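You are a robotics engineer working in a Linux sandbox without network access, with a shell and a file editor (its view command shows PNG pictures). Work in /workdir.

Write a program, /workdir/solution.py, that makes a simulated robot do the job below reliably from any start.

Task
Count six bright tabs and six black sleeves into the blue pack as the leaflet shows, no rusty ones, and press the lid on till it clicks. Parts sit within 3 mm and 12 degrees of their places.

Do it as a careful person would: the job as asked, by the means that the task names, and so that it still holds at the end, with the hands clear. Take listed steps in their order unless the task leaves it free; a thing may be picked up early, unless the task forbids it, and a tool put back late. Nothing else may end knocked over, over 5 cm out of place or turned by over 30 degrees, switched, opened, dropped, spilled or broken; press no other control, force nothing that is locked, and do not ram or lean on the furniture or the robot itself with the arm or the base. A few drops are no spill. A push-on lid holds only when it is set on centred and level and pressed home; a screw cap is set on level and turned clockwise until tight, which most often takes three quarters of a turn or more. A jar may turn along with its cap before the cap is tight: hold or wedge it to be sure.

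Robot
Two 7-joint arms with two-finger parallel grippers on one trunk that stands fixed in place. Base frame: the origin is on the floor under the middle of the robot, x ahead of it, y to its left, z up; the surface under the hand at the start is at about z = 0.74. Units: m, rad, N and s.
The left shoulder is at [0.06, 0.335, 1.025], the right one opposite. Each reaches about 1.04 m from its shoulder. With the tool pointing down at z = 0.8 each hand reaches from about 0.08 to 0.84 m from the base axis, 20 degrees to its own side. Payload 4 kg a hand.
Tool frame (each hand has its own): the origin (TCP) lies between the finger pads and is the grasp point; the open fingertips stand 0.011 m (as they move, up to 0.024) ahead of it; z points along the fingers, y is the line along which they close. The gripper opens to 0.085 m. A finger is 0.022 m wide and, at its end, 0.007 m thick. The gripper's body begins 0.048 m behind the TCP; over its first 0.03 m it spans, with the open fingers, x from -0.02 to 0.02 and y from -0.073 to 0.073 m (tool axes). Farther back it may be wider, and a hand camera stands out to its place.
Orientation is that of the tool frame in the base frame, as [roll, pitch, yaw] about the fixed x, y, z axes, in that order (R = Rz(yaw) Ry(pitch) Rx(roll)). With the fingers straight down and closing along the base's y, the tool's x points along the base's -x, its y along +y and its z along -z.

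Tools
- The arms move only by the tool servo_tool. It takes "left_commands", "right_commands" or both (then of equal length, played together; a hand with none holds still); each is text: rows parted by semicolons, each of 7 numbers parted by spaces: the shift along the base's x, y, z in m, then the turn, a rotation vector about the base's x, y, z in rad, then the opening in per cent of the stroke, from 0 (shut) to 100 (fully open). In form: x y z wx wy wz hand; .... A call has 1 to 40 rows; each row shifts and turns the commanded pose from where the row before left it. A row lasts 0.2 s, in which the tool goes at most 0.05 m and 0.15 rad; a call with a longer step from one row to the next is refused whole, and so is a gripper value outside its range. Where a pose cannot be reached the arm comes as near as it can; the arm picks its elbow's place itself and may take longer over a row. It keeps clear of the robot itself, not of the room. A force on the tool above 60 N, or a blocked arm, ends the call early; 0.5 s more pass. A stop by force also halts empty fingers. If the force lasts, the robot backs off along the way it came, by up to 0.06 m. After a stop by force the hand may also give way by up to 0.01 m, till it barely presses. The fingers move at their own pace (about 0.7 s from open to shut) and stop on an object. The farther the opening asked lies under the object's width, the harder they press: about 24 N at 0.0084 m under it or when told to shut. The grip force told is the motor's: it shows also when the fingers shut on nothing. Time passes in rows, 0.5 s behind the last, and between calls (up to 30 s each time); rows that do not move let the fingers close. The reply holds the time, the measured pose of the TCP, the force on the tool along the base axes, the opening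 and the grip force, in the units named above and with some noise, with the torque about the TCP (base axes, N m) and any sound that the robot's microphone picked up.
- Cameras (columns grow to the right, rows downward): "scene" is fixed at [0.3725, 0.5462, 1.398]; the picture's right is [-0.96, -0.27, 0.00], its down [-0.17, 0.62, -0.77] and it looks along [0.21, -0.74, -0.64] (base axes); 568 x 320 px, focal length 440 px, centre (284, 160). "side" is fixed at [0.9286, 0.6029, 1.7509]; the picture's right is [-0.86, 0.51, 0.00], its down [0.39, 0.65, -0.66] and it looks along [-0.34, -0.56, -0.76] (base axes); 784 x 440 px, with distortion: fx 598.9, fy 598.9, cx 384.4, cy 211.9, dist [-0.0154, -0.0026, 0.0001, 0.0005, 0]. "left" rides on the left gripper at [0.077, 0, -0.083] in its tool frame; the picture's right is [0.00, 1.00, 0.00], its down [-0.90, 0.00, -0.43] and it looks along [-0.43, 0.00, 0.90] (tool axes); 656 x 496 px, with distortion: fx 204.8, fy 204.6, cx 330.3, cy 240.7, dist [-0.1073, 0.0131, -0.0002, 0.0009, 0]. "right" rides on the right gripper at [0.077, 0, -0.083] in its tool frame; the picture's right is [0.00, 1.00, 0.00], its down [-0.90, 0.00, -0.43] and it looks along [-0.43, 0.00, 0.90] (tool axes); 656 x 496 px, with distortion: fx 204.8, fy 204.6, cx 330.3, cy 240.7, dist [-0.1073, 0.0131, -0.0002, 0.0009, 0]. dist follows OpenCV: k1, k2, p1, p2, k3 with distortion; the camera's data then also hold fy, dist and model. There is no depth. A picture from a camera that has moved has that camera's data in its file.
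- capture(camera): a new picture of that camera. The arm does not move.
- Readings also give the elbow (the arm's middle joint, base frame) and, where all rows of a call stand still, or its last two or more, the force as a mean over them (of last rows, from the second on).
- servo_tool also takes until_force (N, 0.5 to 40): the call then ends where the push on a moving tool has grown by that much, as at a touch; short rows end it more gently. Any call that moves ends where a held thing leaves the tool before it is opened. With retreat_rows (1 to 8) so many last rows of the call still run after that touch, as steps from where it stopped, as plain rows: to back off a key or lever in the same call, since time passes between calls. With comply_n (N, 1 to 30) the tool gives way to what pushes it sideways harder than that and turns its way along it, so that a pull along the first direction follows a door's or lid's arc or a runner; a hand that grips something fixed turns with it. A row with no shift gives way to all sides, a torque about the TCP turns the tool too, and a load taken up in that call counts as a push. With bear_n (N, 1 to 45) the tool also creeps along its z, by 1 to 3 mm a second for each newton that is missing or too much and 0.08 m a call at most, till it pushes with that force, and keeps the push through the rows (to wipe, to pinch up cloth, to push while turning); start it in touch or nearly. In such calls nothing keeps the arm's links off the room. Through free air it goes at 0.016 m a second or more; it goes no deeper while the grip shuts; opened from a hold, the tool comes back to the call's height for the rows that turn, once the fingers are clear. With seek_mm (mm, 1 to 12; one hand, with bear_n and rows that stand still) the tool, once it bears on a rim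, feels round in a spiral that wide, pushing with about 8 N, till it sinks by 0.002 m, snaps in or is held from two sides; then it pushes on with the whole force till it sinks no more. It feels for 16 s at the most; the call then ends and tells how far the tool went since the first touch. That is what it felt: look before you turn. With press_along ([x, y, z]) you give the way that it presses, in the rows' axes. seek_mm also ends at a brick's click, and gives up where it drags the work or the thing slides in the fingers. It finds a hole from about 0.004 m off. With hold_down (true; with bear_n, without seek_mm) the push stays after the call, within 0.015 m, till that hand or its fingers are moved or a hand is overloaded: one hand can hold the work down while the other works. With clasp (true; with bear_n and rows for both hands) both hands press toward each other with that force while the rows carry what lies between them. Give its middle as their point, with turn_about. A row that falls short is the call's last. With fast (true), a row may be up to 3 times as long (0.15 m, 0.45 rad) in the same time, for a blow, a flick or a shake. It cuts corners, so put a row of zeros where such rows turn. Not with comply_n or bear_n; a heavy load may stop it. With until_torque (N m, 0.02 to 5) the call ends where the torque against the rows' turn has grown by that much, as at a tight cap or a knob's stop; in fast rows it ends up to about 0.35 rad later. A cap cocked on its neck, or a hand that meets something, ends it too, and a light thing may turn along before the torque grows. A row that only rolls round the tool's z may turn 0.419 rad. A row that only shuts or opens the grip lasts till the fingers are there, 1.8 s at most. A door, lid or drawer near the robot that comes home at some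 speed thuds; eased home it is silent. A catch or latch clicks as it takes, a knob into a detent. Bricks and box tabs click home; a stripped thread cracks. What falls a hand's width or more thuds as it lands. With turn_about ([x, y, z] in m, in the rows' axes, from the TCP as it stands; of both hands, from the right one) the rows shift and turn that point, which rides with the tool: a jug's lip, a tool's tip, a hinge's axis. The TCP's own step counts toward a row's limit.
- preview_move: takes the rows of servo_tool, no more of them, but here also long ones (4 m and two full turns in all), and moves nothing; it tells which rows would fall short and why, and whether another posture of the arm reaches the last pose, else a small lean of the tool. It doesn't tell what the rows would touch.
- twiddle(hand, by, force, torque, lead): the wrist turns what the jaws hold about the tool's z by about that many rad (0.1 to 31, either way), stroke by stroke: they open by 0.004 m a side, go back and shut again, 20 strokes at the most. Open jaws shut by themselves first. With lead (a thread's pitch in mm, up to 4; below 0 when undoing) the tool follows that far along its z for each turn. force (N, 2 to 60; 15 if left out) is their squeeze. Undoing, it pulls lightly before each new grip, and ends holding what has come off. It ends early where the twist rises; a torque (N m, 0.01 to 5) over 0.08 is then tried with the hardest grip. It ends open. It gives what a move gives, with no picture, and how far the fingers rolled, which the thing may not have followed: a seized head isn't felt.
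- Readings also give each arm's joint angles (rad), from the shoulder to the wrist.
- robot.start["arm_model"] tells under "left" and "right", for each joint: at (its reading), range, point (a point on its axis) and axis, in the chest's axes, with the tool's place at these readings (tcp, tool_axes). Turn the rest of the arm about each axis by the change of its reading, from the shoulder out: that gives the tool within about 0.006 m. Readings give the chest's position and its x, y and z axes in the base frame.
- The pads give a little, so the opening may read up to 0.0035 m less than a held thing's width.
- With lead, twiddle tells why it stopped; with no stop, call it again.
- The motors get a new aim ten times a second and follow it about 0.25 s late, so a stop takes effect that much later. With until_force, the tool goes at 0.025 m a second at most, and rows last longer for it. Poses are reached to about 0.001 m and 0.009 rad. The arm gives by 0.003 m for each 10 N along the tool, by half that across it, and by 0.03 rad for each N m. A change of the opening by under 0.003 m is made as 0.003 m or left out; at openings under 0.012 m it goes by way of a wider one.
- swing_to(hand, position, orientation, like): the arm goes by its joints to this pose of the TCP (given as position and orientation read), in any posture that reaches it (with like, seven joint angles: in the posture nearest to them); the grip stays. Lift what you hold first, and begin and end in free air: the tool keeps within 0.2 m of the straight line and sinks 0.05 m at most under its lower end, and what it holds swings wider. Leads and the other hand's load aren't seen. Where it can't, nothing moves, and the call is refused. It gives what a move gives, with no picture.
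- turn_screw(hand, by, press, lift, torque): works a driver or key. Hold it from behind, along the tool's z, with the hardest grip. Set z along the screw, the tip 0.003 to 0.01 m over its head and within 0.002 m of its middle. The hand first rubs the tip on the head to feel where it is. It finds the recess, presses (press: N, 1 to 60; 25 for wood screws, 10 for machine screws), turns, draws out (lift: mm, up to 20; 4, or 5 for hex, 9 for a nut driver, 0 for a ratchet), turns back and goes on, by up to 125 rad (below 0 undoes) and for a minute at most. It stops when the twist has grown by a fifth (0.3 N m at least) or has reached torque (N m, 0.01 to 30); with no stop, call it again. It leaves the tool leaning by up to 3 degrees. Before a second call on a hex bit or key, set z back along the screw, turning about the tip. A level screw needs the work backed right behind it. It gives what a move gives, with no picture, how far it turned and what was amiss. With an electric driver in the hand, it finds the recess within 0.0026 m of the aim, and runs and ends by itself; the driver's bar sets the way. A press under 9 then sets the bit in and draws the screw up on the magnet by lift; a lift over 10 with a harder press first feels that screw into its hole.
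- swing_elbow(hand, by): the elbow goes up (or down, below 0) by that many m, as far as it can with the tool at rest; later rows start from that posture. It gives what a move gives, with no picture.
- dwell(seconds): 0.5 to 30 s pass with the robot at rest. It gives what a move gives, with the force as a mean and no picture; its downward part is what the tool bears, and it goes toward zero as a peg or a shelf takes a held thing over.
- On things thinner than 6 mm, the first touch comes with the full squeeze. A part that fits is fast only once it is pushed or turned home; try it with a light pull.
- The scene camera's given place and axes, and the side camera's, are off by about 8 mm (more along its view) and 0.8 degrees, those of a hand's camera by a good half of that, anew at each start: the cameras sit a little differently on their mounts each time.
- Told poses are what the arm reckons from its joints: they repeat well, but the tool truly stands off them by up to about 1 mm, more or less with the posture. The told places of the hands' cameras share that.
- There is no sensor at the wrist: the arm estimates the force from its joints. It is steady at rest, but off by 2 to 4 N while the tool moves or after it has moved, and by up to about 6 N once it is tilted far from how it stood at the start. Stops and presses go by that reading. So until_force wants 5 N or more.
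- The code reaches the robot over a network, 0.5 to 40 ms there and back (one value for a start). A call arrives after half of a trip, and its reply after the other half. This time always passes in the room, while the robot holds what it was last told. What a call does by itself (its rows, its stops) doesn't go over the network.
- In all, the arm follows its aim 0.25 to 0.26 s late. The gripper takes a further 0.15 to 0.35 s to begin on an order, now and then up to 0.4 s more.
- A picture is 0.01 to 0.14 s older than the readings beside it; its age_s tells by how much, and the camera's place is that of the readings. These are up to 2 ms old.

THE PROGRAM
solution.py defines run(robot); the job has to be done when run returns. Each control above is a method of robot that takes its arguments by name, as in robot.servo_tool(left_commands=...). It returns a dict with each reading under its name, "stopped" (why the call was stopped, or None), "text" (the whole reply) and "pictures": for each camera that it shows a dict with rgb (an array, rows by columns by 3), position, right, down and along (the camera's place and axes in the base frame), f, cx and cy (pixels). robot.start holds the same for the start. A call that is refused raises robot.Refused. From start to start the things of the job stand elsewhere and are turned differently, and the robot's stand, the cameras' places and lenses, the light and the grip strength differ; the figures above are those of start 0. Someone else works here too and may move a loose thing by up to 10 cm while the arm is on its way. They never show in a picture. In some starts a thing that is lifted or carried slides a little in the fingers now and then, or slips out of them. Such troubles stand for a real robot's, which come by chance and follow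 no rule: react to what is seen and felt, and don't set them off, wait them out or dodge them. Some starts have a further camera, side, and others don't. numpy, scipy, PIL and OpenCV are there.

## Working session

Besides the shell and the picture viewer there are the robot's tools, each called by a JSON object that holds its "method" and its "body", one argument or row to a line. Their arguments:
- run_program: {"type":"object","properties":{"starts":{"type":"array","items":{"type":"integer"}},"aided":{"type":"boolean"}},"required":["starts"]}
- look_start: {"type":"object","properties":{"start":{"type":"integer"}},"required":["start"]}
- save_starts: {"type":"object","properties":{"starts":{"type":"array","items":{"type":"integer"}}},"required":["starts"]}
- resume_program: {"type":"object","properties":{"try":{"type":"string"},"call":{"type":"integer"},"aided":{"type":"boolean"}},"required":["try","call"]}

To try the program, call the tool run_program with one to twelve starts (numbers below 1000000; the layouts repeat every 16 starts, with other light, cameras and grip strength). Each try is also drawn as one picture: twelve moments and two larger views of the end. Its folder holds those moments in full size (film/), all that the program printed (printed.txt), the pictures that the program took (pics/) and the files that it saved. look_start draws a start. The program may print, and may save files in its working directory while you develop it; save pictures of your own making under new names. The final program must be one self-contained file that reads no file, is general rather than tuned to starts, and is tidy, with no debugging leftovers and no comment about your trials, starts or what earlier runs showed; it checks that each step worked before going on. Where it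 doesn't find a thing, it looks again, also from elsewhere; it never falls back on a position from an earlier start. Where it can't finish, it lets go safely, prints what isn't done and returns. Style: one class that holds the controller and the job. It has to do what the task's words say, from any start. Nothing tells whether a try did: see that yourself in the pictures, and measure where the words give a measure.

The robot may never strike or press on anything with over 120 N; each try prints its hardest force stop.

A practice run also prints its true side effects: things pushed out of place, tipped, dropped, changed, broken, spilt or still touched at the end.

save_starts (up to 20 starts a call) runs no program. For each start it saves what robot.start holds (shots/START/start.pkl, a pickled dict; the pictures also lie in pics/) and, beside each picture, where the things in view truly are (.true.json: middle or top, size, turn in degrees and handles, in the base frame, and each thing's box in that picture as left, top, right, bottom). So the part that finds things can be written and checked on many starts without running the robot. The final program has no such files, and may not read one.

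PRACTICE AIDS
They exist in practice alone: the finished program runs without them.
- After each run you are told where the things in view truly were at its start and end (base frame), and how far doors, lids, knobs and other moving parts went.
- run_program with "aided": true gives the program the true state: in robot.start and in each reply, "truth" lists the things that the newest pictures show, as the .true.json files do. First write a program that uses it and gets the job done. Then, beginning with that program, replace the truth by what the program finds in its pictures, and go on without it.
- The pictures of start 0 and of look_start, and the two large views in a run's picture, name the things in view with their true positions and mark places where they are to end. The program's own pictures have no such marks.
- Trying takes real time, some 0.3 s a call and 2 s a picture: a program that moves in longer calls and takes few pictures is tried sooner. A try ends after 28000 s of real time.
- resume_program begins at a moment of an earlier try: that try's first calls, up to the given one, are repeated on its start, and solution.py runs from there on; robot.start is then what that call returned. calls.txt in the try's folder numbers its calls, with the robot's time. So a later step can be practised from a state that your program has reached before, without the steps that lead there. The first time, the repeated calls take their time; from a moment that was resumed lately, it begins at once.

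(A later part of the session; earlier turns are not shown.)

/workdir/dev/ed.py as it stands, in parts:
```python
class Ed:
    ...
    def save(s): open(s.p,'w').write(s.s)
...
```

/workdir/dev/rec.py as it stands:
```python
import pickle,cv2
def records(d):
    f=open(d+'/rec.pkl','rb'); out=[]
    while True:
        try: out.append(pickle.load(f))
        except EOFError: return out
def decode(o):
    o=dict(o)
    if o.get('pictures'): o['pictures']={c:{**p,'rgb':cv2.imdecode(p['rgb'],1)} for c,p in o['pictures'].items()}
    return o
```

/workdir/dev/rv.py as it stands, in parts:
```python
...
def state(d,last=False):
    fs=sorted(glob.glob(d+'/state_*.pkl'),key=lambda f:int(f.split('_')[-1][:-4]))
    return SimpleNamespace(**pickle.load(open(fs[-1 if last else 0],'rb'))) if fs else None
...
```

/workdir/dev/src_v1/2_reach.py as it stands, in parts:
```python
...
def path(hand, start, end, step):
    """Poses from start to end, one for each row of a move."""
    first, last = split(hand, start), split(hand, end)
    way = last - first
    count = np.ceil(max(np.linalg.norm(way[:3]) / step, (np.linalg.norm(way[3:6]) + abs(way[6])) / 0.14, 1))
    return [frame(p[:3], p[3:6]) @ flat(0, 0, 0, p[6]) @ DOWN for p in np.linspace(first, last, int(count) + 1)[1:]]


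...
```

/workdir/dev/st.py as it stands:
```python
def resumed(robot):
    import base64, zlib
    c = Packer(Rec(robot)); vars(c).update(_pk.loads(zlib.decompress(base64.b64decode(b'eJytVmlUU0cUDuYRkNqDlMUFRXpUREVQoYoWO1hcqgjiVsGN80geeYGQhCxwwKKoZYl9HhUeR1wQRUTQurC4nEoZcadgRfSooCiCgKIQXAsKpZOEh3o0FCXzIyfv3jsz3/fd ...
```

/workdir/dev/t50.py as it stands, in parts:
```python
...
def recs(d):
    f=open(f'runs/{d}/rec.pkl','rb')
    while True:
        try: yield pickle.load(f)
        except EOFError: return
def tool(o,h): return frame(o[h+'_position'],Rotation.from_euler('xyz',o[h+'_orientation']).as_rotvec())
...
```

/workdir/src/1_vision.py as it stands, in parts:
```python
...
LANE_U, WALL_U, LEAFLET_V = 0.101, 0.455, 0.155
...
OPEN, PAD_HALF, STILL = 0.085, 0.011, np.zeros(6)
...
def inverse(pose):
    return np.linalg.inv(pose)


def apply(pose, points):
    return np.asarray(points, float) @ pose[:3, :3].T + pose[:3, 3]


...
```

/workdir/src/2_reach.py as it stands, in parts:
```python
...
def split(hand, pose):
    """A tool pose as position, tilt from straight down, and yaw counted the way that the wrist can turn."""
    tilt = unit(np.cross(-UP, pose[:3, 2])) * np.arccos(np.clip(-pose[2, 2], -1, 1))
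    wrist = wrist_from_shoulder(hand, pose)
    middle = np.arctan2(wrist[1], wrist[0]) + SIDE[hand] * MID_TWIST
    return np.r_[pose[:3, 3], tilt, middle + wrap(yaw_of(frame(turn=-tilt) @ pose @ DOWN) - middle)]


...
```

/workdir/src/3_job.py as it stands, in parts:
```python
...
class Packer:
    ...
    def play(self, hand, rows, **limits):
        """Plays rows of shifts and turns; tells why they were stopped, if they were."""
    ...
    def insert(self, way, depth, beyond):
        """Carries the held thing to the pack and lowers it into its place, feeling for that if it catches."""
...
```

```bash
cd /workdir && sed -n 420,724p src/3_job.py
```

```text
            stops = turning, apply(goal, (0, 0, -0.004)), goal[:3, 3]
            corners = [tab.pose @ hold, placed(tab.pose, turning) @ hold] + [placed(swung, p) @ hold for p in stops]
            short_way = abs(split(hand, corners[-1])[6] - split(hand, corners[0])[6]) < np.pi
            if len(ways) < 60 and short_way and all(free(hand, hold, corner) for corner in corners[1:]):
                poses = route(hand, corners, 0.004)
                if all(free(hand, hold, pose) for pose in poses[2:]):
                    off_middle = np.hypot(*hold[::2, 3])
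                    cost += max(effort(hand, pose) for pose in poses) + 0.05 * len(poses) + 300 * off_middle
                    ways.append(SimpleNamespace(thing=tab, hand=hand, gap=gap, poses=poses, goal=goal, cost=cost))
        return self.easiest(ways)

    def plan_clearing(self, tab):
        """A straight way to slide a tab off what it leans on or, once it is down, by a lane beside the pack."""
        gap, start = SLIDING_HOLDS[1], apply(inverse(self.board), np.r_[tab.pose[:2, 3], top_of(tab) + 0.0005])
        effort, lane = self.judge(tab, gap), np.copysign(LANE_U, start[0])
        if tab.seen_flat and start[2] < FENCE_Z:
            shifts = [(lane, v, start[2]) - start for v in (-0.08, max(start[1], 0.02))]
        else:
            shifts = [0.026 * flat(0, 0, 0, yaw)[:3, 0] for yaw in ALL_ROUND]
        ways = []
        for shift, aside, hand, yaw in product(shifts, (0, -0.003, 0.003), SIDE, ALL_ROUND[::6]):
            ends = [self.board @ aimed(start + way, yaw) for way in (0.003 * unit(shift) + (0, aside, 0), shift)]
            poses, goal = route(hand, ends, 0.004), frame(self.board[:3, :3] @ shift) @ tab.pose
            cost = max(effort(hand, pose) for pose in (*poses, raised(ends[1], BOARD_Z + 0.001 - start[2])))
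            if cost < np.inf and np.linalg.norm(shift) > 0.008:
                cost += 300 * (shift[1] + 2 * abs(aside))
                ways.append(SimpleNamespace(thing=tab, hand=hand, gap=gap, poses=poses, goal=goal, cost=cost))
        return self.easiest(ways)

    # Handling

    def hover(self, way, height):
        """Brings the open hand above a thing, in the planned hold, and looks."""
        return self.look_from(way.hand, raised(way.thing.pose @ way.hold, height), way.gap)

    def approach(self, hand, target, gap):
        """Lines the hand up just above a pose, with its fingers at an opening."""
        self.gap[hand] = gap
        if hand != self.working or np.abs(target - self.tool(hand)).max() > 0.05:
            self.travel(hand, raised(target, 0.03))
        if abs(self.state[hand + "_finger_gap"] - gap) > 0.002:
            self.grip(hand, gap)
        self.line_up(hand, raised(target, 0.02))

    def pick(self, way):
        hand, target = way.hand, way.thing.pose @ way.hold
        self.approach(hand, target, way.gap)
        blocked = self.lower(hand, target, step=0.003) > 0.002
        if not blocked:
            self.carrying = way
            self.grip(hand, max(2 * way.thing.half[1] - 0.008, 0))
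        if blocked or not self.holds(hand):
            self.misses.append(way.thing.pose)
            self.fail(target, "the fingers met something on their way down" if blocked else "the fingers found nothing")

    def pick_sleeve(self, way):
        before = raised(way.thing.pose @ way.hold @ frame((0, 0, -0.025)), 0.015)
        self.refit(way.thing, self.look_from(way.hand, before, way.gap + 0.015))
        self.pick(way)

    def pick_lid(self, way):
        if not self.lid_is_on():
            seen = find_lid([self.hover(way, height) for height in (0.07, 0.035)], self.lid.pose, self.board)
            if not seen or distance(seen.pose, self.lid.pose) > 0.008:
                self.fail(self.tool(way.hand), "the lid isn't where it was")
            self.lid.pose = seen.pose
        self.pick(way)

    def release(self):
        way, self.carrying = self.carrying, None
        self.grip(way.hand, max(way.gap, 0.014))
        self.lift(way.hand, 0.035)

    def set_down(self, way):
        """Carries the held thing to a free spot; the longer it is, the more its height there may be off."""
        target, play = way.goal @ way.hold, 0.08 * way.thing.half.max()
        self.lift(way.hand, 0.02)
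        self.travel(way.hand, raised(target, 0.025))
        if self.lower(way.hand, target, beyond=play, step=0.002) > 0.005 + play:
            self.fail(target, "something is in the way at the free spot")
        self.release()
        way.thing.pose, way.thing.awkward, way.thing.level = way.goal, way.goal[2, 2] < 0.5, True

    def insert(self, way, depth, beyond):
        """Carries the held thing to the pack and lowers it into its place, feeling for that if it catches."""
        hand, place = way.hand, inverse(self.pack) @ way.goal
        self.lift(hand, 0.02)
        self.travel(hand, raised(way.goal @ way.hold, depth + 0.02))
        if way.thing is not self.lid and self.tool(hand)[2, 2] < -0.7:
            self.find_pack(self.look(hand))
        for offset in FEELING:
            target = self.pack @ flat(*offset) @ place @ way.hold
            self.line_up(hand, raised(target, depth + 0.008))
            if not self.holds(hand):
                raise RuntimeError("a part slipped from the fingers")
            if self.lower(hand, target, beyond) < depth - 0.0033:
                self.release()
                return
            self.lift(hand, 0.008)
        self.fail(target, "a part doesn't go into its place")

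    def pack_part(self, way, row):
        """Puts the held tab or sleeve into the pack, and looks whether it stands there."""
        self.insert(way, DECK_Z - PACK_SEAT_Z, beyond=0.003)
        column = self.column_of(way.goal)
        shows, v = (shows_tab, SLOT_V) if row is self.slots else (shows_sleeve, POCKET_V)
        view, = self.tour(way.hand, [(-SIDE[way.hand] * COLUMNS[column], PACK_V + v - 0.018, 0.82, 0.15)])
        self.find_pack(view)
        row[column] = bool(shows([view], self.seat(column, v, way.thing.half)))
        if not row[column]:
            raise RuntimeError("a part isn't seen in its place")
        self.count([view])

    def move_aside(self, things):
        """Takes the first of some sleeves or lids that can be reached to a free spot; tells whether one could."""
        way = next(filter(None, map(self.plan_aside, things)), None)
        if way:
            if way.thing is self.lid:
                self.pick_lid(way)
            else:
                self.pick_sleeve(way)
            self.set_down(way)
        return bool(way)

    def make_room(self, things, trouble):
        """Moves the nearest sleeve or the lid away from some things that the hands can't get at."""
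        def room(other):
            return clearance(other.pose, own_box(other), things)

        others = [other for other in (*self.sleeves, self.lid) if other and all(other is not t for t in things)]
        if not self.move_aside(sorted((other for other in others if room(other) < WORKING_ROOM), key=room)):
            raise RuntimeError(trouble)

    def slide(self, way):
        """Drags a flat tab along under the fingertips, as far as they go without catching."""
        hand, start = way.hand, way.poses[0]
        self.approach(hand, start, way.gap)
        if self.lower(hand, start, beyond=0.001) > 0.003:
            self.fail(start, "the fingers met something on their way down")
        self.bear(hand, [STILL] * 4 + rows_along(way.poses), 6)
        way.thing.pose = placed(way.goal, way.goal[:3, 3] + (self.tool(hand) - way.poses[-1])[:3, 3])
        self.lift(hand, 0.035)

    def let_go(self):
        """Puts back what the working hand holds, lifts it clear and brings it to rest."""
        way = self.carrying
        if way and self.holds(way.hand):
            origin = way.thing.pose @ way.hold
            if distance(origin, self.tool(way.hand)) > 0.005:
                self.travel(way.hand, raised(origin, 0.03))
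                self.line_up(way.hand, raised(origin, 0.02))
                self.lower(way.hand, origin)
        if way:
            self.release()
        if self.working:
            self.park(self.working)

    # The job

    def pack_tab(self):
        bright = [tab for tab in self.tabs if not tab.rusty]
        way = self.easiest(self.plan(tab, TAB_GRASPS, self.next_seat(tab, self.slots, SLOT_V)) for tab in bright)
        if not way:
            self.make_room([self.fallen_tab] if self.fallen_tab else bright, "no bright tab was found within reach")
            return
        tab = way.thing
        board = sight(self.hover(way, 0.025), self.board, RACK_EDGES)
        if board is None:
            self.fail(self.tool(way.hand), "the rack isn't where it was")
        tab.pose = board @ inverse(self.board) @ tab.pose
        self.pick(way)
        self.tabs, self.last_tab = [other for other in self.tabs if other is not tab], tab
        self.pack_part(way, self.slots)

    def rescue_tab(self):
        """Takes a fallen tab one step on: to lie flat, to overhang an edge, into the pack; tells whether it could."""
        tab = self.fallen_tab
        views = registered(self.look_round(tab.pose, [(0.82, twist) for twist in (0.15, 1.2, 2.3, 3.4)]), self.board)
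        if seen := find_flat_tab(views, self.board, tab.pose):
            if seen.rusty:
                self.misses.append(tab.pose)
                raise RuntimeError("the tab that lies loose is a rusty one")
            tab.pose, tab.seen_flat = seen.pose, True
            if way := self.plan(tab, OVERHANG_GRASPS, self.next_seat(tab, self.slots, SLOT_V)):
                self.pick(way)
                self.fallen_tab, self.last_tab = None, tab
                self.pack_part(way, self.slots)
            elif way := self.plan_slide(tab) or self.plan_clearing(tab):
                self.slide(way)
        elif tab.seen_flat:
            raise RuntimeError("the fallen tab isn't where it was")
        elif way := self.plan_tipping(tab):
            self.pick(way)
            self.set_down(way)
            self.take_stock()
        elif way := self.plan_clearing(tab):
            self.slide(way)
            self.take_stock()
        return bool(way)

    def pack_sleeve(self):
        """Packs a standing sleeve whose oval is plain from above; else fetches an awkward one to a free spot."""
        def way_in(sleeve):
            return self.plan(sleeve, SLEEVE_GRASPS, self.next_seat(sleeve, self.pockets, POCKET_V))

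        sleeves = self.sleeves[:self.pockets.count(False)]
        way = self.easiest(way_in(sleeve) for sleeve in sleeves if not sleeve.awkward)
        if not way:
            if not self.move_aside(sorted(sleeves, key=upright, reverse=True)):
                self.make_room(sleeves, "no sleeve was found within reach")
            return
        sleeve = way.thing
        view = self.look_down_on(sleeve, way.hand)
        seen = view and self.refit(sleeve, view)
        if seen:
            sleeve.pose = seen.pose
        way = seen and seen.share > 0.88 and way_in(sleeve)
        if not way:
            sleeve.awkward = True
            return
        self.pick_sleeve(way)
        if self.state[way.hand + "_finger_gap"] > 2 * SLEEVE_HALF[1] + 0.00095:
            raise RuntimeError("a sleeve isn't held across its narrow side")
        self.sleeves = [other for other in self.sleeves if other is not sleeve]
        self.pack_part(way, self.pockets)

    def put_lid_on(self):
        """Sets the lid on and presses it home; takes it to a free spot first if it is awkward to get at."""
        if not self.lid:
            raise RuntimeError("the lid wasn't found")
        if self.lid_is_on():
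            self.lid.pose, self.lid.level = self.lid_seat(), True
        way = self.lid.level and self.plan(self.lid, LID_GRASPS, turned([self.lid_seat()], 2))
        if way:
            place = inverse(self.pack) @ way.goal
            if not self.lid_is_on():
                self.find_pack(self.look_from(way.hand, raised(way.goal @ way.hold, 0.03), way.gap))
            way.goal = self.pack @ place
            self.pick_lid(way)
            self.sounds = ""
            self.insert(way, DECK_Z - LID_SEAT_Z, beyond=-0.003)
            self.lid.pose = self.lid_seat()
            self.press_lid(way.hand)
        elif not self.move_aside([self.lid]):
            self.make_room([self.lid], "the lid is out of reach")

    def press_lid(self, hand):
        """Presses on the lid's middle with shut fingers till it clicks; if it doesn't, eases it off the nest's rim."""
        self.grip(hand, 0)
        top = within_reach(hand, self.lid_seat() @ aimed(UP * LID_HALF[2], np.pi / 2 * (1 + SIDE[hand])))
        for nudge in (0, -0.001, 0.001):
            self.move(hand, raised(top, 0.012))
            if self.lower(hand, top, beyond=0.004) > 0.005:
                raise RuntimeError("the lid sits too high to be pressed")
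            if nudge:
                self.bear(hand, [np.r_[nudge * self.pack[:3, 1], 0, 0, 0]] * 3, 5)
            for force in (15, 30, 45):
                self.bear(hand, [STILL] * 10, force)
                self.closed = "snap" in self.sounds or "click" in self.sounds
                if self.closed:
                    break
            self.lift(hand, 0.03)
            if self.closed:
                return
        raise RuntimeError("the lid didn't click")

    def step(self):
        if self.fallen_tab and self.rescue_tab():
            return
        if not all(self.slots):
            self.pack_tab()
        elif not all(self.pockets):
            self.pack_sleeve()
        else:
            self.put_lid_on()

    def attempt(self, *actions):
        """Does some actions in turn; tells whether they all worked out."""
        try:
            for action in actions:
                action()
        except (RuntimeError, self.robot.Refused) as trouble:
            print(f"Setback: {trouble}.")
            return False
        return True

    def work(self):
        """Packs step by step; after a setback it lets go and takes stock again."""
        worked, setbacks = False, 0
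        for _ in range(MOST_STEPS):
            worked = self.attempt(self.step) if worked else self.attempt(self.let_go, self.take_stock)
            setbacks += not worked
            if self.closed or setbacks > MOST_SETBACKS:
                break
        if not any(self.attempt(self.let_go) for _ in range(3)):
            print("Not done: the hands aren't clear.")
        if self.closed:
            print("Done: six tabs and six sleeves are packed, and the lid clicked.")
        else:
            print(f"Not done: {self.slots.count(False)} tabs and {self.pockets.count(False)} sleeves are missing "
                  "from the pack, and the lid isn't pressed on.")


def run(robot):
    Packer(robot).work()
```

```bash
cd /workdir && cat dev/build.sh dev/main.py dev/drop.py dev/cfg.py dev/ed.py dev/embed.py dev/exp7.py dev/t50.py; head -c 1500 dev/st.py; sed -n 1,75p src/1_vision.py
```

```text
#!/bin/sh
# usage: build.sh [dev files...]   (no args: final)
cd /workdir
if [ $# -eq 0 ]; then cat src/[1-9]*.py > solution.py; else cat src/[1-9]*.py dev/wrap.py "$@" > solution.py; fi
python3 -c "import runpy; runpy.run_path(\"solution.py\"); print(\"build ok\")"


def _fmt(c, t):
    if not t: return 'None'
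    P = inverse(c.board) @ t.pose; up = P[2, 2] > .9
    if not up: P = P @ inverse(LYING)
    return f"({P[0,3]*1000:.1f},{P[1,3]*1000:.1f},{P[2,3]*1000:.1f},y{np.degrees(yaw_of(P)):.0f}{'' if up else ' L%.2f' % P[2,2]} s{getattr(t,'share',0):.2f})"
def _truth(c, key, near=None):
    T = [t for t in (c.robot.truth or []) if key in t['name'] and (near is None or np.linalg.norm(t['centre'] - near) < .02 and 'board' not in t['name'] and 'blue' not in t['name'])]
    return ' '.join('(%.1f,%.1f,%.0f,y%.0f,t%d)' % (*(apply(inverse(c.board), t['centre']) * 1000), t['yaw'] - np.degrees(yaw_of(c.board)), t['tilt']) for t in T)
def _trace(name):
    f = getattr(Packer, name)
    def g(c, *a, **k):
        LOG('>', name, *[f'{x.hand} cost{x.cost:.1f} lean{np.degrees(np.arccos(-.99999*(x.thing.pose@x.hold)[2,2])):.0f}/{np.degrees(np.arccos(-.99999*(x.goal@x.hold)[2,2])):.0f} {_fmt(c, x.thing)}' if hasattr(x, 'hold')
                         else f'{x.hand} n{len(x.poses)} to {_fmt(c, SimpleNamespace(pose=x.goal))}' if hasattr(x, 'poses') else _fmt(c, x) if hasattr(x, 'half') else x for x in a if not isinstance(x, (list, np.ndarray, float)) and not hasattr(x, 'grey')])
        try: out = f(c, *a, **k)
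        except RuntimeError as e:
            if name in ('step', 'take_stock', 'let_go'): LOG('!!', name, e)
            raise
        finally:
            if name in ('step', 'take_stock'):
                _pk.dump({k: v for k, v in vars(c).items() if k not in ('robot', 'state', 'first_stock')}, open(f'state_{c.robot.n}.pkl', 'wb'))
        if name == 'take_stock':
            LOG('= stock', ''.join('R' if t.rusty else 'b' for t in c.tabs), ''.join(str(int(x)) for x in c.slots + c.pockets), *[_fmt(c, s) for s in c.sleeves], 'lid', _fmt(c, c.lid), 'fallen', _fmt(c, c.fallen_tab))
        if name == 'refit': LOG('= refit', _fmt(c, out), _truth(c, 'sleeve', out.pose[:3, 3]))
        if name == 'pick_lid': LOG('= lid', _fmt(c, c.lid), _truth(c, 'lid'))
        if name == 'pack_part': LOG('= packed', _truth(c, '', a[0].goal[:3, 3]))
        return out
    setattr(Packer, name, g)
for _n in 'step take_stock tour look_down_on look_for_lid refit pick pick_lid set_down insert pack_part make_room slide let_go rescue_tab press_lid park'.split(): _trace(_n)
_lower = Packer.lower
def _low(c, *a, **k):
    out = _lower(c, *a, **k); LOG('= left %.1f' % (out * 1000)); return out
Packer.lower = _low
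_fft = find_flat_tab
def find_flat_tab(view, board, near):
    out = _fft(view, board, near); LOG('= flat', _fmt(_C[0], out), _truth(_C[0], "tab", near[:3, 3])); return out
_C = []
_init = Packer.__init__
def _ini(c, r): _init(c, r); _C[:] = [c]
Packer.__init__ = _ini
def run(robot):
    c = Packer(Rec(robot)); t0 = _time.process_time()
    c.work()
    print('cpu', round(_time.process_time() - t0))


_ins = Packer.insert
_D = SimpleNamespace(rng=None, n=0, last=False)
def _drop(c, way, transit):
    h, rng = way.hand, _D.rng; c.lift(h, 0.02)
    a = c.tool(h); a = raised(a, .83 - a[2, 3]); b = way.goal @ way.hold; b = raised(b, .83 - b[2, 3])
    n0 = len(route(h, [c.tool(h), a], .035)) - 1; rows = rows_along(route(h, [c.tool(h), a, b], .035))[:38]
    k = rng.integers(n0 + 1, len(rows)) if transit else rng.integers(0, n0 + 1)
    rows = (rows + [np.zeros(6)] * 2)[:k + 3]; g = c.gap[h]; c.gap[h] = max(.016, way.gap)
    c.state = c.robot.servo_tool(**{h + '_commands': ';'.join(' '.join('%.5f' % x for x in (*r, 100 / OPEN * (g if i < k else c.gap[h]))) for i, r in enumerate(rows))})
    LOG('= dropped', k, len(rows)); raise RuntimeError('dropped on purpose')
def _insert(c, way, depth, beyond):
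    _D.rng = _D.rng or np.random.default_rng(int(abs(c.board[0, 3]) * 1e7))
    kind = 'lid' if way.thing is c.lid else 'tab' if way.thing.half[1] < .002 else 'sleeve'
    if DROPS.get(kind, 0) > 0 and not c.fallen_tab and way.thing.pose[2, 2] > .9 and _D.rng.random() < (1 if kind == 'lid' else .55):
        DROPS[kind] -= 1; _drop(c, way, _D.rng.random() < TRANSIT)
    _ins(c, way, depth, beyond)
Packer.insert = _insert
_step = Packer.step
def _st(c):
    if UNTIL == 'tabs' and all(c.slots): c.closed = True
    else: _step(c)
Packer.step = _st
DROPS, TRANSIT, UNTIL = {'sleeve': 2, 'lid': 1}, .6, 'all'; MOST_SETBACKS = 8
class Ed:
    def __init__(s,p): s.p='/workdir/'+p; s.s=open(s.p).read()
    def sub(s,a,b):
        assert s.s.count(a)==1,(s.s.count(a),a); s.s=s.s.replace(a,b); s.save()
    def between(s,a,b,new):
        i=s.s.index(a); j=s.s.index(b,i+1) if b else len(s.s); s.s=s.s[:i]+new+s.s[j:]; s.save()
    def save(s): open(s.p,'w').write(s.s)
V,R,J=Ed('src/1_vision.py'),Ed('src/2_reach.py'),Ed('src/3_job.py')
# usage: embed.py run_dir [state n] -> dev/st.py with resumed(robot)
import sys,glob,pickle,base64,zlib
fs=sorted(glob.glob(sys.argv[1]+'/state_*.pkl'),key=lambda f:int(f.split('_')[-1][:-4]))
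f=sys.argv[1]+'/state_%s.pkl'%sys.argv[2] if sys.argv[2:] else fs[-1]
open('dev/st.py','w').write('''

def resumed(robot):
    import base64, zlib
    c = Packer(Rec(robot)); vars(c).update(_pk.loads(zlib.decompress(base64.b64decode(%r)))); return c
'''%base64.b64encode(zlib.compress(open(f,'rb').read())))
print(f)


def run(robot):
    c = resumed(robot); h = 'right'; c.working = h; c.gap[h] = OPEN
    def true_tab(prev):
        c.look(h); t = min((t for t in c.robot.truth if 'bright' in t['name']), key=lambda t: np.linalg.norm(t['centre'] - prev[:3, 3]))
        P = flat(*t['centre'][:2], RACK_Z + .0005, np.radians(t['yaw'] + 90)) @ LYING
        return P
    P = true_tab(c.fallen_tab.pose); home = apply(c.board, (.185, -.012, RACK_Z + .0005)); sgn = 1
    for mode, F, k, gap in [('pos', 0, 1, .012), ('pos', 1, 1, .012), ('pos', 1, 1, .016), ('pos', 2, 1, .016), ('bear', 2, 1, .012), ('bear', 4, 1, .012), ('bear', 4, 1, .016), ('slow', 2, 1, .012), ('slow', 2, 1, .016), ('pos', 2, 0, .013), ('pos', 2, 0, .013), ('pos', 2, 0, .006), ('pos', 2, 0, .006)]:
        holds = low_grasps([k * np.pi / 2, k * np.pi / 2 + np.pi], [0], [0], depth=-0.001); sgn = -sgn
        G = placed(flat(0, 0, 0, sgn * np.pi / 2) @ P, home + c.board[:3, 0] * .015 * sgn)
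        hold = min(holds, key=lambda x: strain(h, P @ x) + strain(h, G @ x) + abs(split(h, P @ x)[6] - split(h, G @ x)[6]))
        poses = route(h, [P @ hold, placed(G, P[:3, 3]) @ hold, G @ hold], .005)
        c.approach(h, poses[0], gap); c.lower(h, poses[0], beyond=.002, step=.002)
        if mode == 'bear': c.play(h, [STILL] * 6 + rows_along(poses), bear_n=F)
        else:
            c.play(h, [np.r_[0, 0, -F / 1000, 0, 0, 0], STILL]); n = 3 if mode == 'slow' else 1
            if c.play(h, [r / n for r in rows_along(poses) for _ in range(n)], until_force=20): print('stopped')
        e = (c.tool(h) - poses[-1])[:3, 3] * 1000; f = c.state[h + '_force']
        c.play(h, [np.r_[0, 0, .005, 0, 0, 0]] * 7); c.grip(h, .05); P = true_tab(G)
        print(mode, F, k, gap, 'tool err', e.round(1), 'F', f, 'tab err', ((P - G)[:2, 3] * 1000).round(1), 'yaw err %.0f' % (sgn * np.degrees(wrap(yaw_of(P @ inverse(G))))))
import pickle,sys,numpy as np
exec(open('src/1_vision.py').read()); exec(open('src/2_reach.py').read())
np.set_printoptions(precision=3,suppress=True,linewidth=200)
def recs(d):
    f=open(f'runs/{d}/rec.pkl','rb')
    while True:
        try: yield pickle.load(f)
        except EOFError: return
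def tool(o,h): return frame(o[h+'_position'],Rotation.from_euler('xyz',o[h+'_orientation']).as_rotvec())
if __name__=='__main__':
  for a in sys.argv[1:]:
    d,r=a.split(':'); lo,hi=map(int,r.split('-'))
    for i,(n,kw,o) in enumerate(recs(d)):
        if i==0: print([np.round(j['range'],2).tolist() for j in o['arm_model']['left']['joints']] if 'joints' in o['arm_model']['left'] else o['arm_model']['left'].keys())
        if lo<=i<=hi and 'left_position' in o:
            h='left' if 'left_commands' in kw else 'right'
            P=tool(o,h); w=wrist_from_shoulder(h,P)
            print(i,h,P[:3,3],P[:3,2],'wrist',w,np.linalg.norm(w).round(3),'q',np.array(o[h+'_joint angles']),'elbow',o[h+'_elbow'],'strain',round(strain(h,P),1))
            print('   ',[l for l in o['text'].split('\n') if not l.startswith(('left_','right_','time','chest'))][:3])


def resumed(robot):
    import base64, zlib
    c = Packer(Rec(robot)); vars(c).update(_pk.loads(zlib.decompress(base64.b64decode(b'eJytVmlUU0cUDuYRkNqDlMUFRXpUREVQoYoWO1hcqgjiVsGN80geeYGQhCxwwKKoZYl9HhUeR1wQRUTQurC4nEoZcadgRfSooCiCgKIQXAsKpZOEh3o0FCXzIyfv3jsz3/fduXcmGkt6aMrSjCjanmLzcQmt/oMJiUA5PRscP7t5hf2rc5ShVMAn3zMoKKNwsTRYIOLTJEYZc3GpNEL94U1xAnGBkODRK2mKEyKQyQiZ5q9MrBDxZDTFoikTrlgqJbhygVik3otkU1YiRYgkwtEfOQjHEIVQLkDr4RE01c8fBYpFMrlUwZXTiTRlqImkKSMRTxuSSHuyYmgPgwA6jl5I23saeGKeWCxNfkMZ8uQREkI9qU+gK62M1/rZlIEb7e3tPbcDDc2PJ0tOByg9ovmOy940dajASGn7vPgCEfT2yAybhPmCkJApUW8kQfD42IOjgi6KQLpL+awGFJeavNTE/WsCnm3wWXr0mhymu4/bk3NnKTxAtM0sHEgAo7S1Za9RnKQtaXpHcBRgdTuaAY1gkBhpRlqoGZFWH/KxQQgdMkrWpqIVTcfdG/ytqQAmjx7OYaeuhzXZmy5f4q2CCv6xNh8HAQBY8NEXKM5iUYLK6Y4vcKnoNyMlWQwj86veUrvWg7PmkdaWPn7wRE11bQaKI9lNcU2kA+wJQgXF4eIhhBTXpu5juOwYDdiBeX8smF3rnAcmVy5/YkvyoDs/dprV7RyoiyYzT/HPvIZ7U/PAhSvz0xaW43BYFvF2nTgPajc3DBDjUh7dnUrpNge9/VOy4bG6wv1JT1Vdum8vUVjV2deBTjtk4hh/CRSXrbAs/EiFDs1Q/U/+PlSJwiQ4N7hbmC8PDQv3M8uBo37ctyrhybvl/We8LK75rhZ02uGLzjjGP9J6y3rs+Rn9wGQLBTxUVOpCQbVpukgQIhES3ii/MoRfXTujF2rbgUQsI7qlU3c+tT6h6gxYdCTfJfKUCji42pjtHj4cnNy3ICPF4RHYNks5EdnhzMTfstRxlmOqru5wGw3YosxdQ2echoacsKtj1tiBc35O3Ox5drDVeVGzms6oLD/MY/WjHlUPhZG4MPATMJmzdWufZJrJrVxQFFaQOtgpBbRlPSvzCtiinWwoI3EpImmKmhUXF+JSRJ+08TA+vcRYxfNoBHQsWo0yFBJhhJAml5PWVJ+ACe/3lV8+0Vc8DAw08xQBlEkgLhQSIn85HkCTP2mFJT270/R0wWT/BjwHjPg5zW/thFBQy99981IDqleXg5YnRtWCR0l1t8vRd8qBiDnXQn3gId6sqsN4DnzOl8dW7L0BryaXrYpunAUex10If4q07Gg6POB4aCgMyfRKGLKkZ5qSC3XLud"""Counts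 six bright tabs and six black sleeves into the blue pack and presses its lid on."""
from copy import deepcopy
from itertools import product
from types import SimpleNamespace

import cv2
import numpy as np
from scipy.optimize import least_squares
from scipy.spatial.transform import Rotation

# The board's frame: u runs along it to the robot's right, v away from the robot, z is the base's.
TABLE_Z, BOARD_Z, FENCE_Z, RACK_Z, DECK_Z = 0.740, 0.7487, 0.755, 0.7596, 0.7616
RACK_SEAT_Z, PACK_SEAT_Z, LID_SEAT_Z = 0.751, 0.7518, 0.753
BOARD_HALF, RACK_HALF, DECK_HALF = (0.27, 0.11), (0.0701, 0.0400), (0.07405, 0.02484)
RACKS = [(-0.185, -0.010), (0.185, -0.010)]
RACK_PLACES = [(u + du, v + dv) for u, v in RACKS
               for du, dv in [(d, -0.025) for d in (-0.054, -0.018, 0.018, 0.054)]
               + [(d, 0.025) for d in (-0.036, 0.0, 0.036)]]
PACK_V, SLOT_V, POCKET_V = -0.030, 0.0140, -0.0131
COLUMNS = [(i - 2.5) * 0.02355 for i in range(6)]
TOPS = [((0, 0), BOARD_HALF, BOARD_Z), (RACKS[0], RACK_HALF, RACK_Z), (RACKS[1], RACK_HALF, RACK_Z),
        ((0, PACK_V), (0.0872, 0.015), FENCE_Z), ((0, PACK_V), (0.05, 0.038), FENCE_Z),
        ((0, PACK_V), (0.0775, 0.0285), LID_SEAT_Z), ((0, PACK_V), DECK_HALF, DECK_Z)]
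LANE_U, WALL_U, LEAFLET_V = 0.101, 0.455, 0.155
TAB_HALF = np.array([0.005, 0.0005, 0.013])
SLEEVE_HALF = np.array([0.005, 0.004, 0.0105])
LID_HALF = np.array([0.0775, 0.0285, 0.016])

# The arms and hands.
SIDE = {"left": 1, "right": -1}
UPPER_ARM, FOREARM, HAND_LENGTH = 0.4208, 0.3144, 0.3095
SHOULDER, REST, MID_TWIST = np.array([0.06, 0.335, 1.0247]), np.array([0.40, 0.27, 1.0]), 2.88
ELBOW_UP = [0.2, 0.15, 0.0, 1.86, 0.0, 1.13, 1.4]
OPEN, PAD_HALF, STILL = 0.085, 0.011, np.zeros(6)
UP, DOWN = np.array([0.0, 0.0, 1.0]), np.diag([-1.0, 1.0, -1.0, 1.0])
CORNERS = np.array(list(product((-1.0, 1.0), repeat=3)))
LID_OUTLINE = CORNERS * (0.0769, 0.0277, 0.0159)
TAB_FACE = np.array(list(product(range(-1, 2), [0], range(-3, 4)))) * 0.004


def frame(position=(0, 0, 0), turn=(0, 0, 0)):
    """A 4 x 4 pose from a position and a rotation vector."""
    pose = np.eye(4)
    pose[:3, :3] = cv2.Rodrigues(np.asarray(turn, float))[0]
    pose[:3, 3] = position
    return pose


def flat(x, y, z=0.0, yaw=0.0):
    return frame((x, y, z), (0, 0, yaw))


def raised(pose, height):
    return frame(UP * height) @ pose


def placed(pose, position):
    return frame(position - pose[:3, 3]) @ pose


def facing(pose, direction):
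    """The pose, turned end for end if its z points against a direction."""
    return pose if pose[:3, 2] @ direction >= 0 else pose @ frame(turn=(0, np.pi, 0))


def distance(pose, other):
    return np.linalg.norm(pose[:3, 3] - other[:3, 3])


def inverse(pose):
    return np.linalg.inv(pose)


def apply(pose, points):
    return np.asarray(points, float) @ pose[:3, :3].T + pose[:3, 3]
```

```bash
cd /workdir && python3 dev/t50.py 027_start4:329-337 | cut -c1-330; grep -n "" runs/027_start4/calls.txt | sed -n 330,338p | cut -c1-420; cat dev/wrap.py; cat dev/t53.py
```

```text
dict_keys(['at', 'range', 'point', 'axis', 'slides', 'tcp', 'tool_axes'])
330 right [ 0.757 -0.229  0.859] [ 0.03   0.004 -1.   ] wrist [0.688 0.105 0.144] 0.711 q [ 0.059  1.166 -0.38   0.522  0.354  1.457  2.379] elbow [0.4449, -0.3132, 1.1929] strain 1.5
    ["right joints allow a turn about the tool's z of: [5.585, -0.698]"]
332 right [ 0.757 -0.228  0.84 ] [ 0.028  0.007 -1.   ] wrist [0.689 0.105 0.125] 0.708 q [ 0.093  1.166 -0.211  0.553  0.195  1.405  1.222] elbow [0.4448, -0.3001, 1.1908] strain 0.9
    ["right joints allow a turn about the tool's z of: [4.538, -1.92]"]
334 right [ 0.627 -0.178  0.838] [ 0.212  0.608 -0.765] wrist [ 0.501 -0.031  0.05 ] 0.505 q [-0.506  0.958 -0.744  1.634 -0.185  0.503  1.557] elbow [0.3548, -0.502, 1.2701] strain 0.9
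    ["right joints allow a turn about the tool's z of: [5.411, -2.618]", 'the right upper arm leant on something, up to 104 N', 'hardest press of base, trunk or arm so far: 101 N']
335 right [ 0.4   -0.278  0.998] [ 0.004 -0.004 -1.   ] wrist [0.339 0.059 0.282] 0.445 q [-0.337  0.182 -0.572  1.857  0.112  1.131  1.283] elbow [0.126, -0.3602, 1.4392] strain 0.0
    ["right joints allow a turn about the tool's z of: [4.363, -2.967]", 'the right upper arm leant on something, up to 29 N', 'hardest press of base, trunk or arm so far: 101 N']
336 right [ 0.4   -0.27   0.999] [ 0.002 -0.004 -1.   ] wrist [0.339 0.066 0.284] 0.447 q [-0.321  0.183 -0.579  1.848  0.113  1.14   1.269] elbow [0.128, -0.3591, 1.439] strain 0.0
    ["right joints allow a turn about the tool's z of: [4.363, -2.967]", 'hardest press of base, trunk or arm so far: 101 N', 'stops so far: 1']
337 right [ 0.4  -0.27  1.  ] [ 0.    -0.002 -1.   ] wrist [0.34  0.066 0.284] 0.448 q [ 0.152  0.143 -0.024  1.861  0.007  1.136  1.395] elbow [0.1199, -0.3261, 1.4409] strain 0.0
    ['hardest press of base, trunk or arm so far: 101 N', 'stops so far: 1']
330:330 503.3 s servo_tool
331:331 503.3 s capture
332:332 505.9 s servo_tool
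333:333 505.9 s capture
334:334 511.0 s servo_tool
335:335 513.5 s servo_tool
336:336 514.4 s servo_tool
337:337 516.6 s swing_to
338:338 520.1 s servo_tool


import pickle as _pk, time as _time
np.set_printoptions(precision=2, suppress=True, linewidth=220)
def LOG(*a):
    print(*a, file=open('log.txt', 'a'))
class Rec:
    def __init__(s, r):
        s.r, s.start, s.Refused, s.n, s.truth = r, r.start, r.Refused, 0, r.start.get('truth')
        s.f = open('rec.pkl', 'wb'); s.save('start', {}, r.start)
    def save(s, name, kw, o):
        o = dict(o)
        if o.get('pictures'):
            o['pictures'] = {c: {**p, 'rgb': cv2.imencode('.png', p['rgb'], [cv2.IMWRITE_PNG_COMPRESSION, 1])[1]} for c, p in o['pictures'].items()}
        _pk.dump((name, kw, o), s.f); s.f.flush()
    def __getattr__(s, name):
        def call(**kw):
            s.n += 1
            try: o = getattr(s.r, name)(**kw)
            except s.Refused as e:
                LOG(f'  #{s.n} {name} REFUSED', e); s.save(name, kw, {'refused': str(e)}); raise
            s.save(name, kw, o)
            if o.get('truth'): s.truth = o['truth']
            h = kw.get('hand') or kw.get('camera') or ('left' if 'left_commands' in kw else 'right')
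            if 'time_s' in o:
                extra = {k: v for k, v in o.items() if not k.startswith(('left', 'right', 'chest', 'stopped')) and k not in ('stopped', 'text', 'time_s', 'pictures', 'truth')}
                LOG(f'  #{s.n} {name[:5]} {h[0]} t={o["time_s"]}', o[h + '_position'], 'F', o.get(h + '_mean force', o[h + '_force']), 'gap', o[h + '_finger_gap'], o[h + '_grasp_force'],
                    {k: v for k, v in kw.items() if 'comm' not in k and name == 'servo_tool'} or '', (o['stopped'] or '').replace('the force on the tool changed by as much as was asked','FORCE').split('; the commanded')[0], extra or '')
            else: LOG(f'  #{s.n} {name} {h}', o['text'][:200] if name != 'capture' else '')
            return o
        return call
exec(open('dev/rv.py').read())
for d in sorted(glob.glob('runs/025_*'))+sorted(glob.glob('runs/020_*')):
    B=state(d).board; rows=[]
    for n,(name,kw,o) in enumerate(records(d)):
        if 'right_elbow' in o:
            T=frame(o['right_position'],Rotation.from_euler('xyz',o['right_orientation']).as_rotvec()); w=wrist_from_shoulder('right',T); e=np.array(o['right_elbow'])
            rows.append((n,WALL_U-apply(inverse(B),e)[0],(e-SHOULDER*(1,-1,1))@unit(np.cross(w,UP)),T[:3,2]@unit(np.cross(w,UP))))
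    r=np.array(rows); i=np.argmin(r[3:,1])+3; j=np.argmax(r[3:,2])+3
    print(d[5:],'shoulder %.3f start %.3f'%(WALL_U-apply(inverse(B),SHOULDER*(1,-1,1))[0],r[0,1]),'min',r[i].round(3).tolist(),'maxdev',r[j].round(3).tolist(),'med %.3f'%np.median(r[:,2]))
```

```bash
cd /workdir && ls runs/027_start4/state_* | sed 's/.*state_//' | sort -n | tr '\n' ' '; python3 - <<'E'
import sys; sys.path.insert(0,'dev')
from t50 import *
for i,(n,kw,o) in enumerate(recs('027_start4')):
    if i==334:
        rows=np.array([list(map(float,r.split())) for r in kw['right_commands'].split(';')]); print(rows.shape); print(rows[::4]); np.save('dev/rows334.npy',rows)
        open('dev/exp8.py','w').write('''

ROWS = np.array(%r)
def run(robot):
    c = resumed(robot); h = 'right'; c.working = h; c.gap[h] = ROWS[0, 6] / 100 * OPEN
    room = lambda: WALL_U - apply(inverse(c.board), c.state['right_elbow'])[0]
    o = robot.preview_move(right_commands=';'.join(' '.join(map(str, r)) for r in ROWS)); print(list(o), o['text'])
    for i in range(0, len(ROWS), 3):
        c.play(h, ROWS[i:i + 3, :6]); print(i, 'room %%.3f' %% room(), c.state['right_elbow'], c.state['right_joint angles'], c.state['time_s'])
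        if room() < .13:
            P = c.tool(h)
            try:
                c.state = robot.swing_elbow(hand=h, by=.1); print('   swing room %%.3f' %% room(), c.state['right_elbow'], c.state['right_joint angles'], c.state['time_s'], 'tool moved', np.abs(c.tool(h) - P).max().round(4), c.state['stopped'], [l for l in c.state['text'].split('\\n') if 'elbow' in l and not l.startswith(('left_', 'right_'))])
            except robot.Refused as e: print('refused', e)
    for i in range(3):
        c.play(h, [STILL] * 10); print('still room %%.3f' %% room(), c.state['right_elbow'])
    for i in range(4):
        c.play(h, [np.r_[0, 0, .004 * (-1) ** i, 0, 0, 0]] * 10); print('updown room %%.3f' %% room(), c.state['right_elbow'])
'''%rows.tolist())
E
```

```text
41.pkl 55.pkl 73.pkl 88.pkl 106.pkl 123.pkl 138.pkl 157.pkl 179.pkl 189.pkl 225.pkl 238.pkl 274.pkl 293.pkl 299.pkl 333.pkl 334.pkl 370.pkl 371.pkl 405.pkl 406.pkl 441.pkl 452.pkl 463.pkl 481.pkl 495.pkl 507.pkl 528.pkl 541.pkl 555.pkl 574.pkl 586.pkl 634.pkl 647.pkl 670.pkl (10, 7)
[[-0.021  0.007 -0.001  0.113 -0.033 -0.021 38.824]
 [-0.021  0.007 -0.001  0.115 -0.024 -0.018 38.824]
 [ 0.     0.    -0.029 -0.     0.     0.    38.824]]
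```

```bash
cd /workdir && sed -i 's/range(0, len(ROWS), 3)/range(0, len(ROWS), 1)/; s/i:i + 3/i:i + 1/' dev/exp8.py && python3 dev/embed.py runs/027_start4 333 && sh dev/build.sh dev/st.py dev/exp8.py
```

```text
runs/027_start4/state_333.pkl
build ok
```

{"method": "resume_program", "body": {
  "try": "027_start4",
  "call": 333,
  "aided": true
}}

```text
start 4: the program ran to its end; ended at 540 s after 25 calls; force stops 0; side effects: none; picture: runs/028_start4/film.png
truly, at the start (base frame, m): bright steel tab middle [0.686, 0.121, 0.764], turned -97.0 degrees; black plastic sleeve middle [0.781, 0.182, 0.75], turned -172.0 degrees; bright steel tab middle [0.673, 0.013, 0.764], turned -97.0 degrees; black plastic sleeve middle [0.835, 0.04, 0.744], turned 83.0 degrees; bright steel tab middle [0.729, 0.061, 0.764], turned -97.0 degrees; black plastic sleeve middle [0.606, -0.131, 0.759], turned -149.0 degrees; black plastic sleeve middle [0.617, -0.217, 0.759], turned -86.0 degrees; bright steel tab middle [0.639, -0.283, 0.764], turned -97.0 degrees; bright steel tab middle [0.635, -0.318, 0.764], turned -97.0 degrees; black plastic sleeve middle [0.623, -0.06, 0.759], turned -27.0 degrees; black plastic sleeve middle [0.708, -0.021, 0.759], turned -9.0 degrees; bright steel tab middle [0.683, -0.342, 0.764], turned -97.0 degrees; clear pack lid middle [0.767, -0.228, 0.765], turned -108.0 degrees; rusty reject tab middle [0.678, 0.049, 0.764], turned -97.0 degrees; rusty reject tab middle [0.691, -0.27, 0.764], turned -97.0 degrees; blue pack middle [0.663, -0.117, 0.755], turned -97.0 degrees
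truly, at the end (base frame, m): bright steel tab middle [0.681, -0.085, 0.765], turned -97.0 degrees; black plastic sleeve middle [0.651, -0.105, 0.762], turned 82.0 degrees; bright steel tab middle [0.678, -0.108, 0.765], turned -97.0 degrees; black plastic sleeve middle [0.835, 0.04, 0.744], turned 83.0 degrees; bright steel tab middle [0.682, -0.062, 0.765], turned -97.0 degrees; black plastic sleeve middle [0.645, -0.152, 0.762], turned -97.0 degrees; black plastic sleeve middle [0.648, -0.128, 0.762], turned -97.0 degrees; bright steel tab middle [0.675, -0.132, 0.765], turned -97.0 degrees; bright steel tab middle [0.672, -0.156, 0.765], turned -97.0 degrees; black plastic sleeve middle [0.599, -0.139, 0.753], turned -19.0 degrees; black plastic sleeve middle [0.716, -0.023, 0.753], turned 47.0 degrees; bright steel tab middle [0.669, -0.179, 0.765], turned -97.0 degrees; clear pack lid middle [0.767, -0.228, 0.765], turned -108.0 degrees; blue pack middle [0.662, -0.118, 0.755], turned -97.0 degrees; counting work board middle [0.693, -0.121, 0.75], turned -97.0 degrees; rusty reject tab middle [0.691, -0.27, 0.764], turned -97.0 degrees
['stopped', 'text', 'every row is in reach', 'truth', 'pictures'] every row is in reach
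0 room 0.216 [0.4238, -0.3299, 1.236] [0.014, 1.049, -0.272, 0.841, 0.14, 1.19, 1.216] 507.2
1 room 0.183 [0.4049, -0.3611, 1.264] [-0.072, 0.97, -0.337, 1.061, 0.079, 1.009, 1.239] 508.0
2 room 0.152 [0.3891, -0.3911, 1.2789] [-0.168, 0.927, -0.415, 1.229, 0.007, 0.864, 1.288] 508.7
3 room 0.112 [0.3758, -0.429, 1.285] [-0.286, 0.913, -0.517, 1.382, -0.066, 0.73, 1.37] 509.6
   swing room 0.166 [0.3742, -0.375, 1.3012] [-0.126, 0.857, -0.209, 1.389, -0.422, 0.775, 1.621] 511.1 tool moved 0.0046 None []
4 room 0.125 [0.365, -0.4149, 1.302] [-0.253, 0.857, -0.337, 1.52, -0.52, 0.674, 1.752] 512.5
   swing room 0.150 [0.3659, -0.3901, 1.3079] [-0.176, 0.836, -0.202, 1.524, -0.665, 0.719, 1.855] 513.7 tool moved 0.0001 None []
5 room 0.112 [0.359, -0.427, 1.3042] [-0.297, 0.85, -0.318, 1.637, -0.796, 0.656, 2.032] 514.4
   swing room 0.143 [0.362, -0.3967, 1.3101] [-0.202, 0.829, -0.161, 1.641, -0.939, 0.733, 2.129] 515.5 tool moved 0.0019 None []
6 room 0.103 [0.3591, -0.4369, 1.301] [-0.326, 0.86, -0.283, 1.744, -1.07, 0.7, 2.316] 516.9
   swing room 0.138 [0.3639, -0.4021, 1.3072] [-0.216, 0.838, -0.11, 1.749, -1.189, 0.803, 2.388] 518.0 tool moved 0.0013 None []
7 room 0.104 [0.3659, -0.4359, 1.294] [-0.318, 0.88, -0.194, 1.841, -1.316, 0.824, 2.581] 518.7
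   swing room 0.104 [0.3659, -0.4359, 1.294] [-0.316, 0.88, -0.194, 1.84, -1.312, 0.826, 2.576] 519.5 tool moved 0.0004 None []
8 room 0.103 [0.383, -0.439, 1.272] [-0.309, 0.946, -0.182, 1.834, -1.36, 0.815, 2.66] 520.4
   swing room 0.103 [0.383, -0.439, 1.272] [-0.309, 0.944, -0.182, 1.834, -1.36, 0.815, 2.66] 521.2 tool moved 0.0003 None []
9 room 0.103 [0.383, -0.439, 1.272] [-0.309, 0.946, -0.182, 1.834, -1.36, 0.815, 2.66] 521.9
   swing room 0.103 [0.383, -0.439, 1.272] [-0.309, 0.946, -0.182, 1.834, -1.36, 0.815, 2.66] 522.7 tool moved 0.0001 None []
still room 0.103 [0.383, -0.439, 1.272]
still room 0.103 [0.383, -0.439, 1.272]
still room 0.103 [0.383, -0.439, 1.272]
updown room 0.110 [0.3599, -0.43, 1.3021]
updown room 0.101 [0.3819, -0.4411, 1.2711]
updown room 0.108 [0.36, -0.4312, 1.3019]
updown room 0.099 [0.3819, -0.443, 1.2709]
```

```bash
cd /workdir && cat > dev/t62.py <<'E'
exec(open('dev/rv.py').read())
out=[]
for d in sorted(glob.glob('runs/02[5-8]_*')):
    try: B=state(d).board
    except Exception: continue
    prev=None
    for n,(name,kw,o) in enumerate(records(d)):
        if 'right_elbow' not in o: continue
        u=apply(inverse(B),o['right_elbow'])[0]
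        if name=='servo_tool' and 'right_commands' in kw and prev is not None:
            r=np.array([list(map(float,x.split())) for x in kw['right_commands'].split(';')])
            f=[np.maximum(r[:,:3]@B[:3,0],0).sum(),np.linalg.norm(r[:,:3],axis=1).sum(),np.linalg.norm(r[:,3:5],axis=1).sum(),np.abs(r[:,5]).sum()]
            out.append((u-prev,*f,WALL_U-u,d,n))
        prev=u
pickle.dump(out,open('dev/elb.pkl','wb'))
A=np.array([o[:6] for o in out])
for w in [(.8,0,.45,.04),(.7,.1,.45,.04),(0,.8,.45,.04),(.6,.2,.4,.03)]:
    p=A[:,1:5]@w; ex=A[:,0]-p; i=np.argsort(-ex)[:6]
    print(w,'n',len(A),'mean pred',p.mean().round(3))
    for k in i: print('   ',ex[k].round(3),A[k].round(3),out[k][6:])
E
python3 dev/t62.py
```

```text
(0.8, 0, 0.45, 0.04) n 7261 mean pred 0.037
    0.036 [0.04 0.   0.27 0.   0.05 0.17] ('runs/027_start14', 136)
    0.034 [0.04 0.   0.13 0.01 0.   0.1 ] ('runs/025_start66', 389)
    0.029 [0.03 0.   0.13 0.   0.   0.14] ('runs/027_start0', 256)
    0.028 [0.03 0.   0.13 0.01 0.   0.13] ('runs/027_start0', 459)
    0.027 [0.03 0.   0.24 0.01 0.06 0.18] ('runs/027_start0', 96)
    0.025 [0.03 0.   0.13 0.01 0.   0.11] ('runs/025_start66', 324)
(0.7, 0.1, 0.45, 0.04) n 7261 mean pred 0.042
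    0.021 [0.04 0.   0.13 0.01 0.   0.1 ] ('runs/025_start66', 389)
    0.021 [0.02 0.   0.04 0.   0.   0.31] ('runs/026_start8', 147)
    0.016 [0.03 0.   0.13 0.   0.   0.14] ('runs/027_start0', 256)
    0.014 [0.03 0.   0.13 0.01 0.   0.13] ('runs/027_start0', 459)
    0.013 [0.02 0.   0.04 0.   0.   0.42] ('runs/027_start0', 405)
    0.013 [0.02 0.   0.04 0.   0.   0.39] ('runs/025_start72', 236)
(0, 0.8, 0.45, 0.04) n 7261 mean pred 0.076
    0.003 [0.   0.   0.   0.   0.   0.33] ('runs/026_start2', 814)
    0.003 [0.   0.   0.   0.   0.   0.41] ('runs/025_start73', 469)
    0.002 [0.  0.  0.  0.  0.  0.2] ('runs/025_start69', 218)
    0.002 [0.   0.   0.   0.   0.   0.23] ('runs/027_start1', 114)
    0.002 [0.  0.  0.  0.  0.  0.3] ('runs/025_start68', 291)
    0.002 [0.   0.   0.   0.   0.   0.29] ('runs/027_start1', 321)
(0.6, 0.2, 0.4, 0.03) n 7261 mean pred 0.042
    0.035 [0.14 0.01 0.03 0.   3.   0.22] ('runs/026_start2', 208)
    0.034 [0.15 0.   0.02 0.01 3.62 0.18] ('runs/026_start2', 197)
    0.018 [0.08 0.   0.03 0.   1.83 0.19] ('runs/026_start2', 189)
    0.018 [0.12 0.   0.02 0.02 2.99 0.13] ('runs/026_start8', 129)
    0.017 [0.02 0.   0.04 0.   0.   0.31] ('runs/026_start8', 147)
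    0.011 [0.06 0.   0.03 0.   1.33 0.16] ('runs/026_start2', 210)
```

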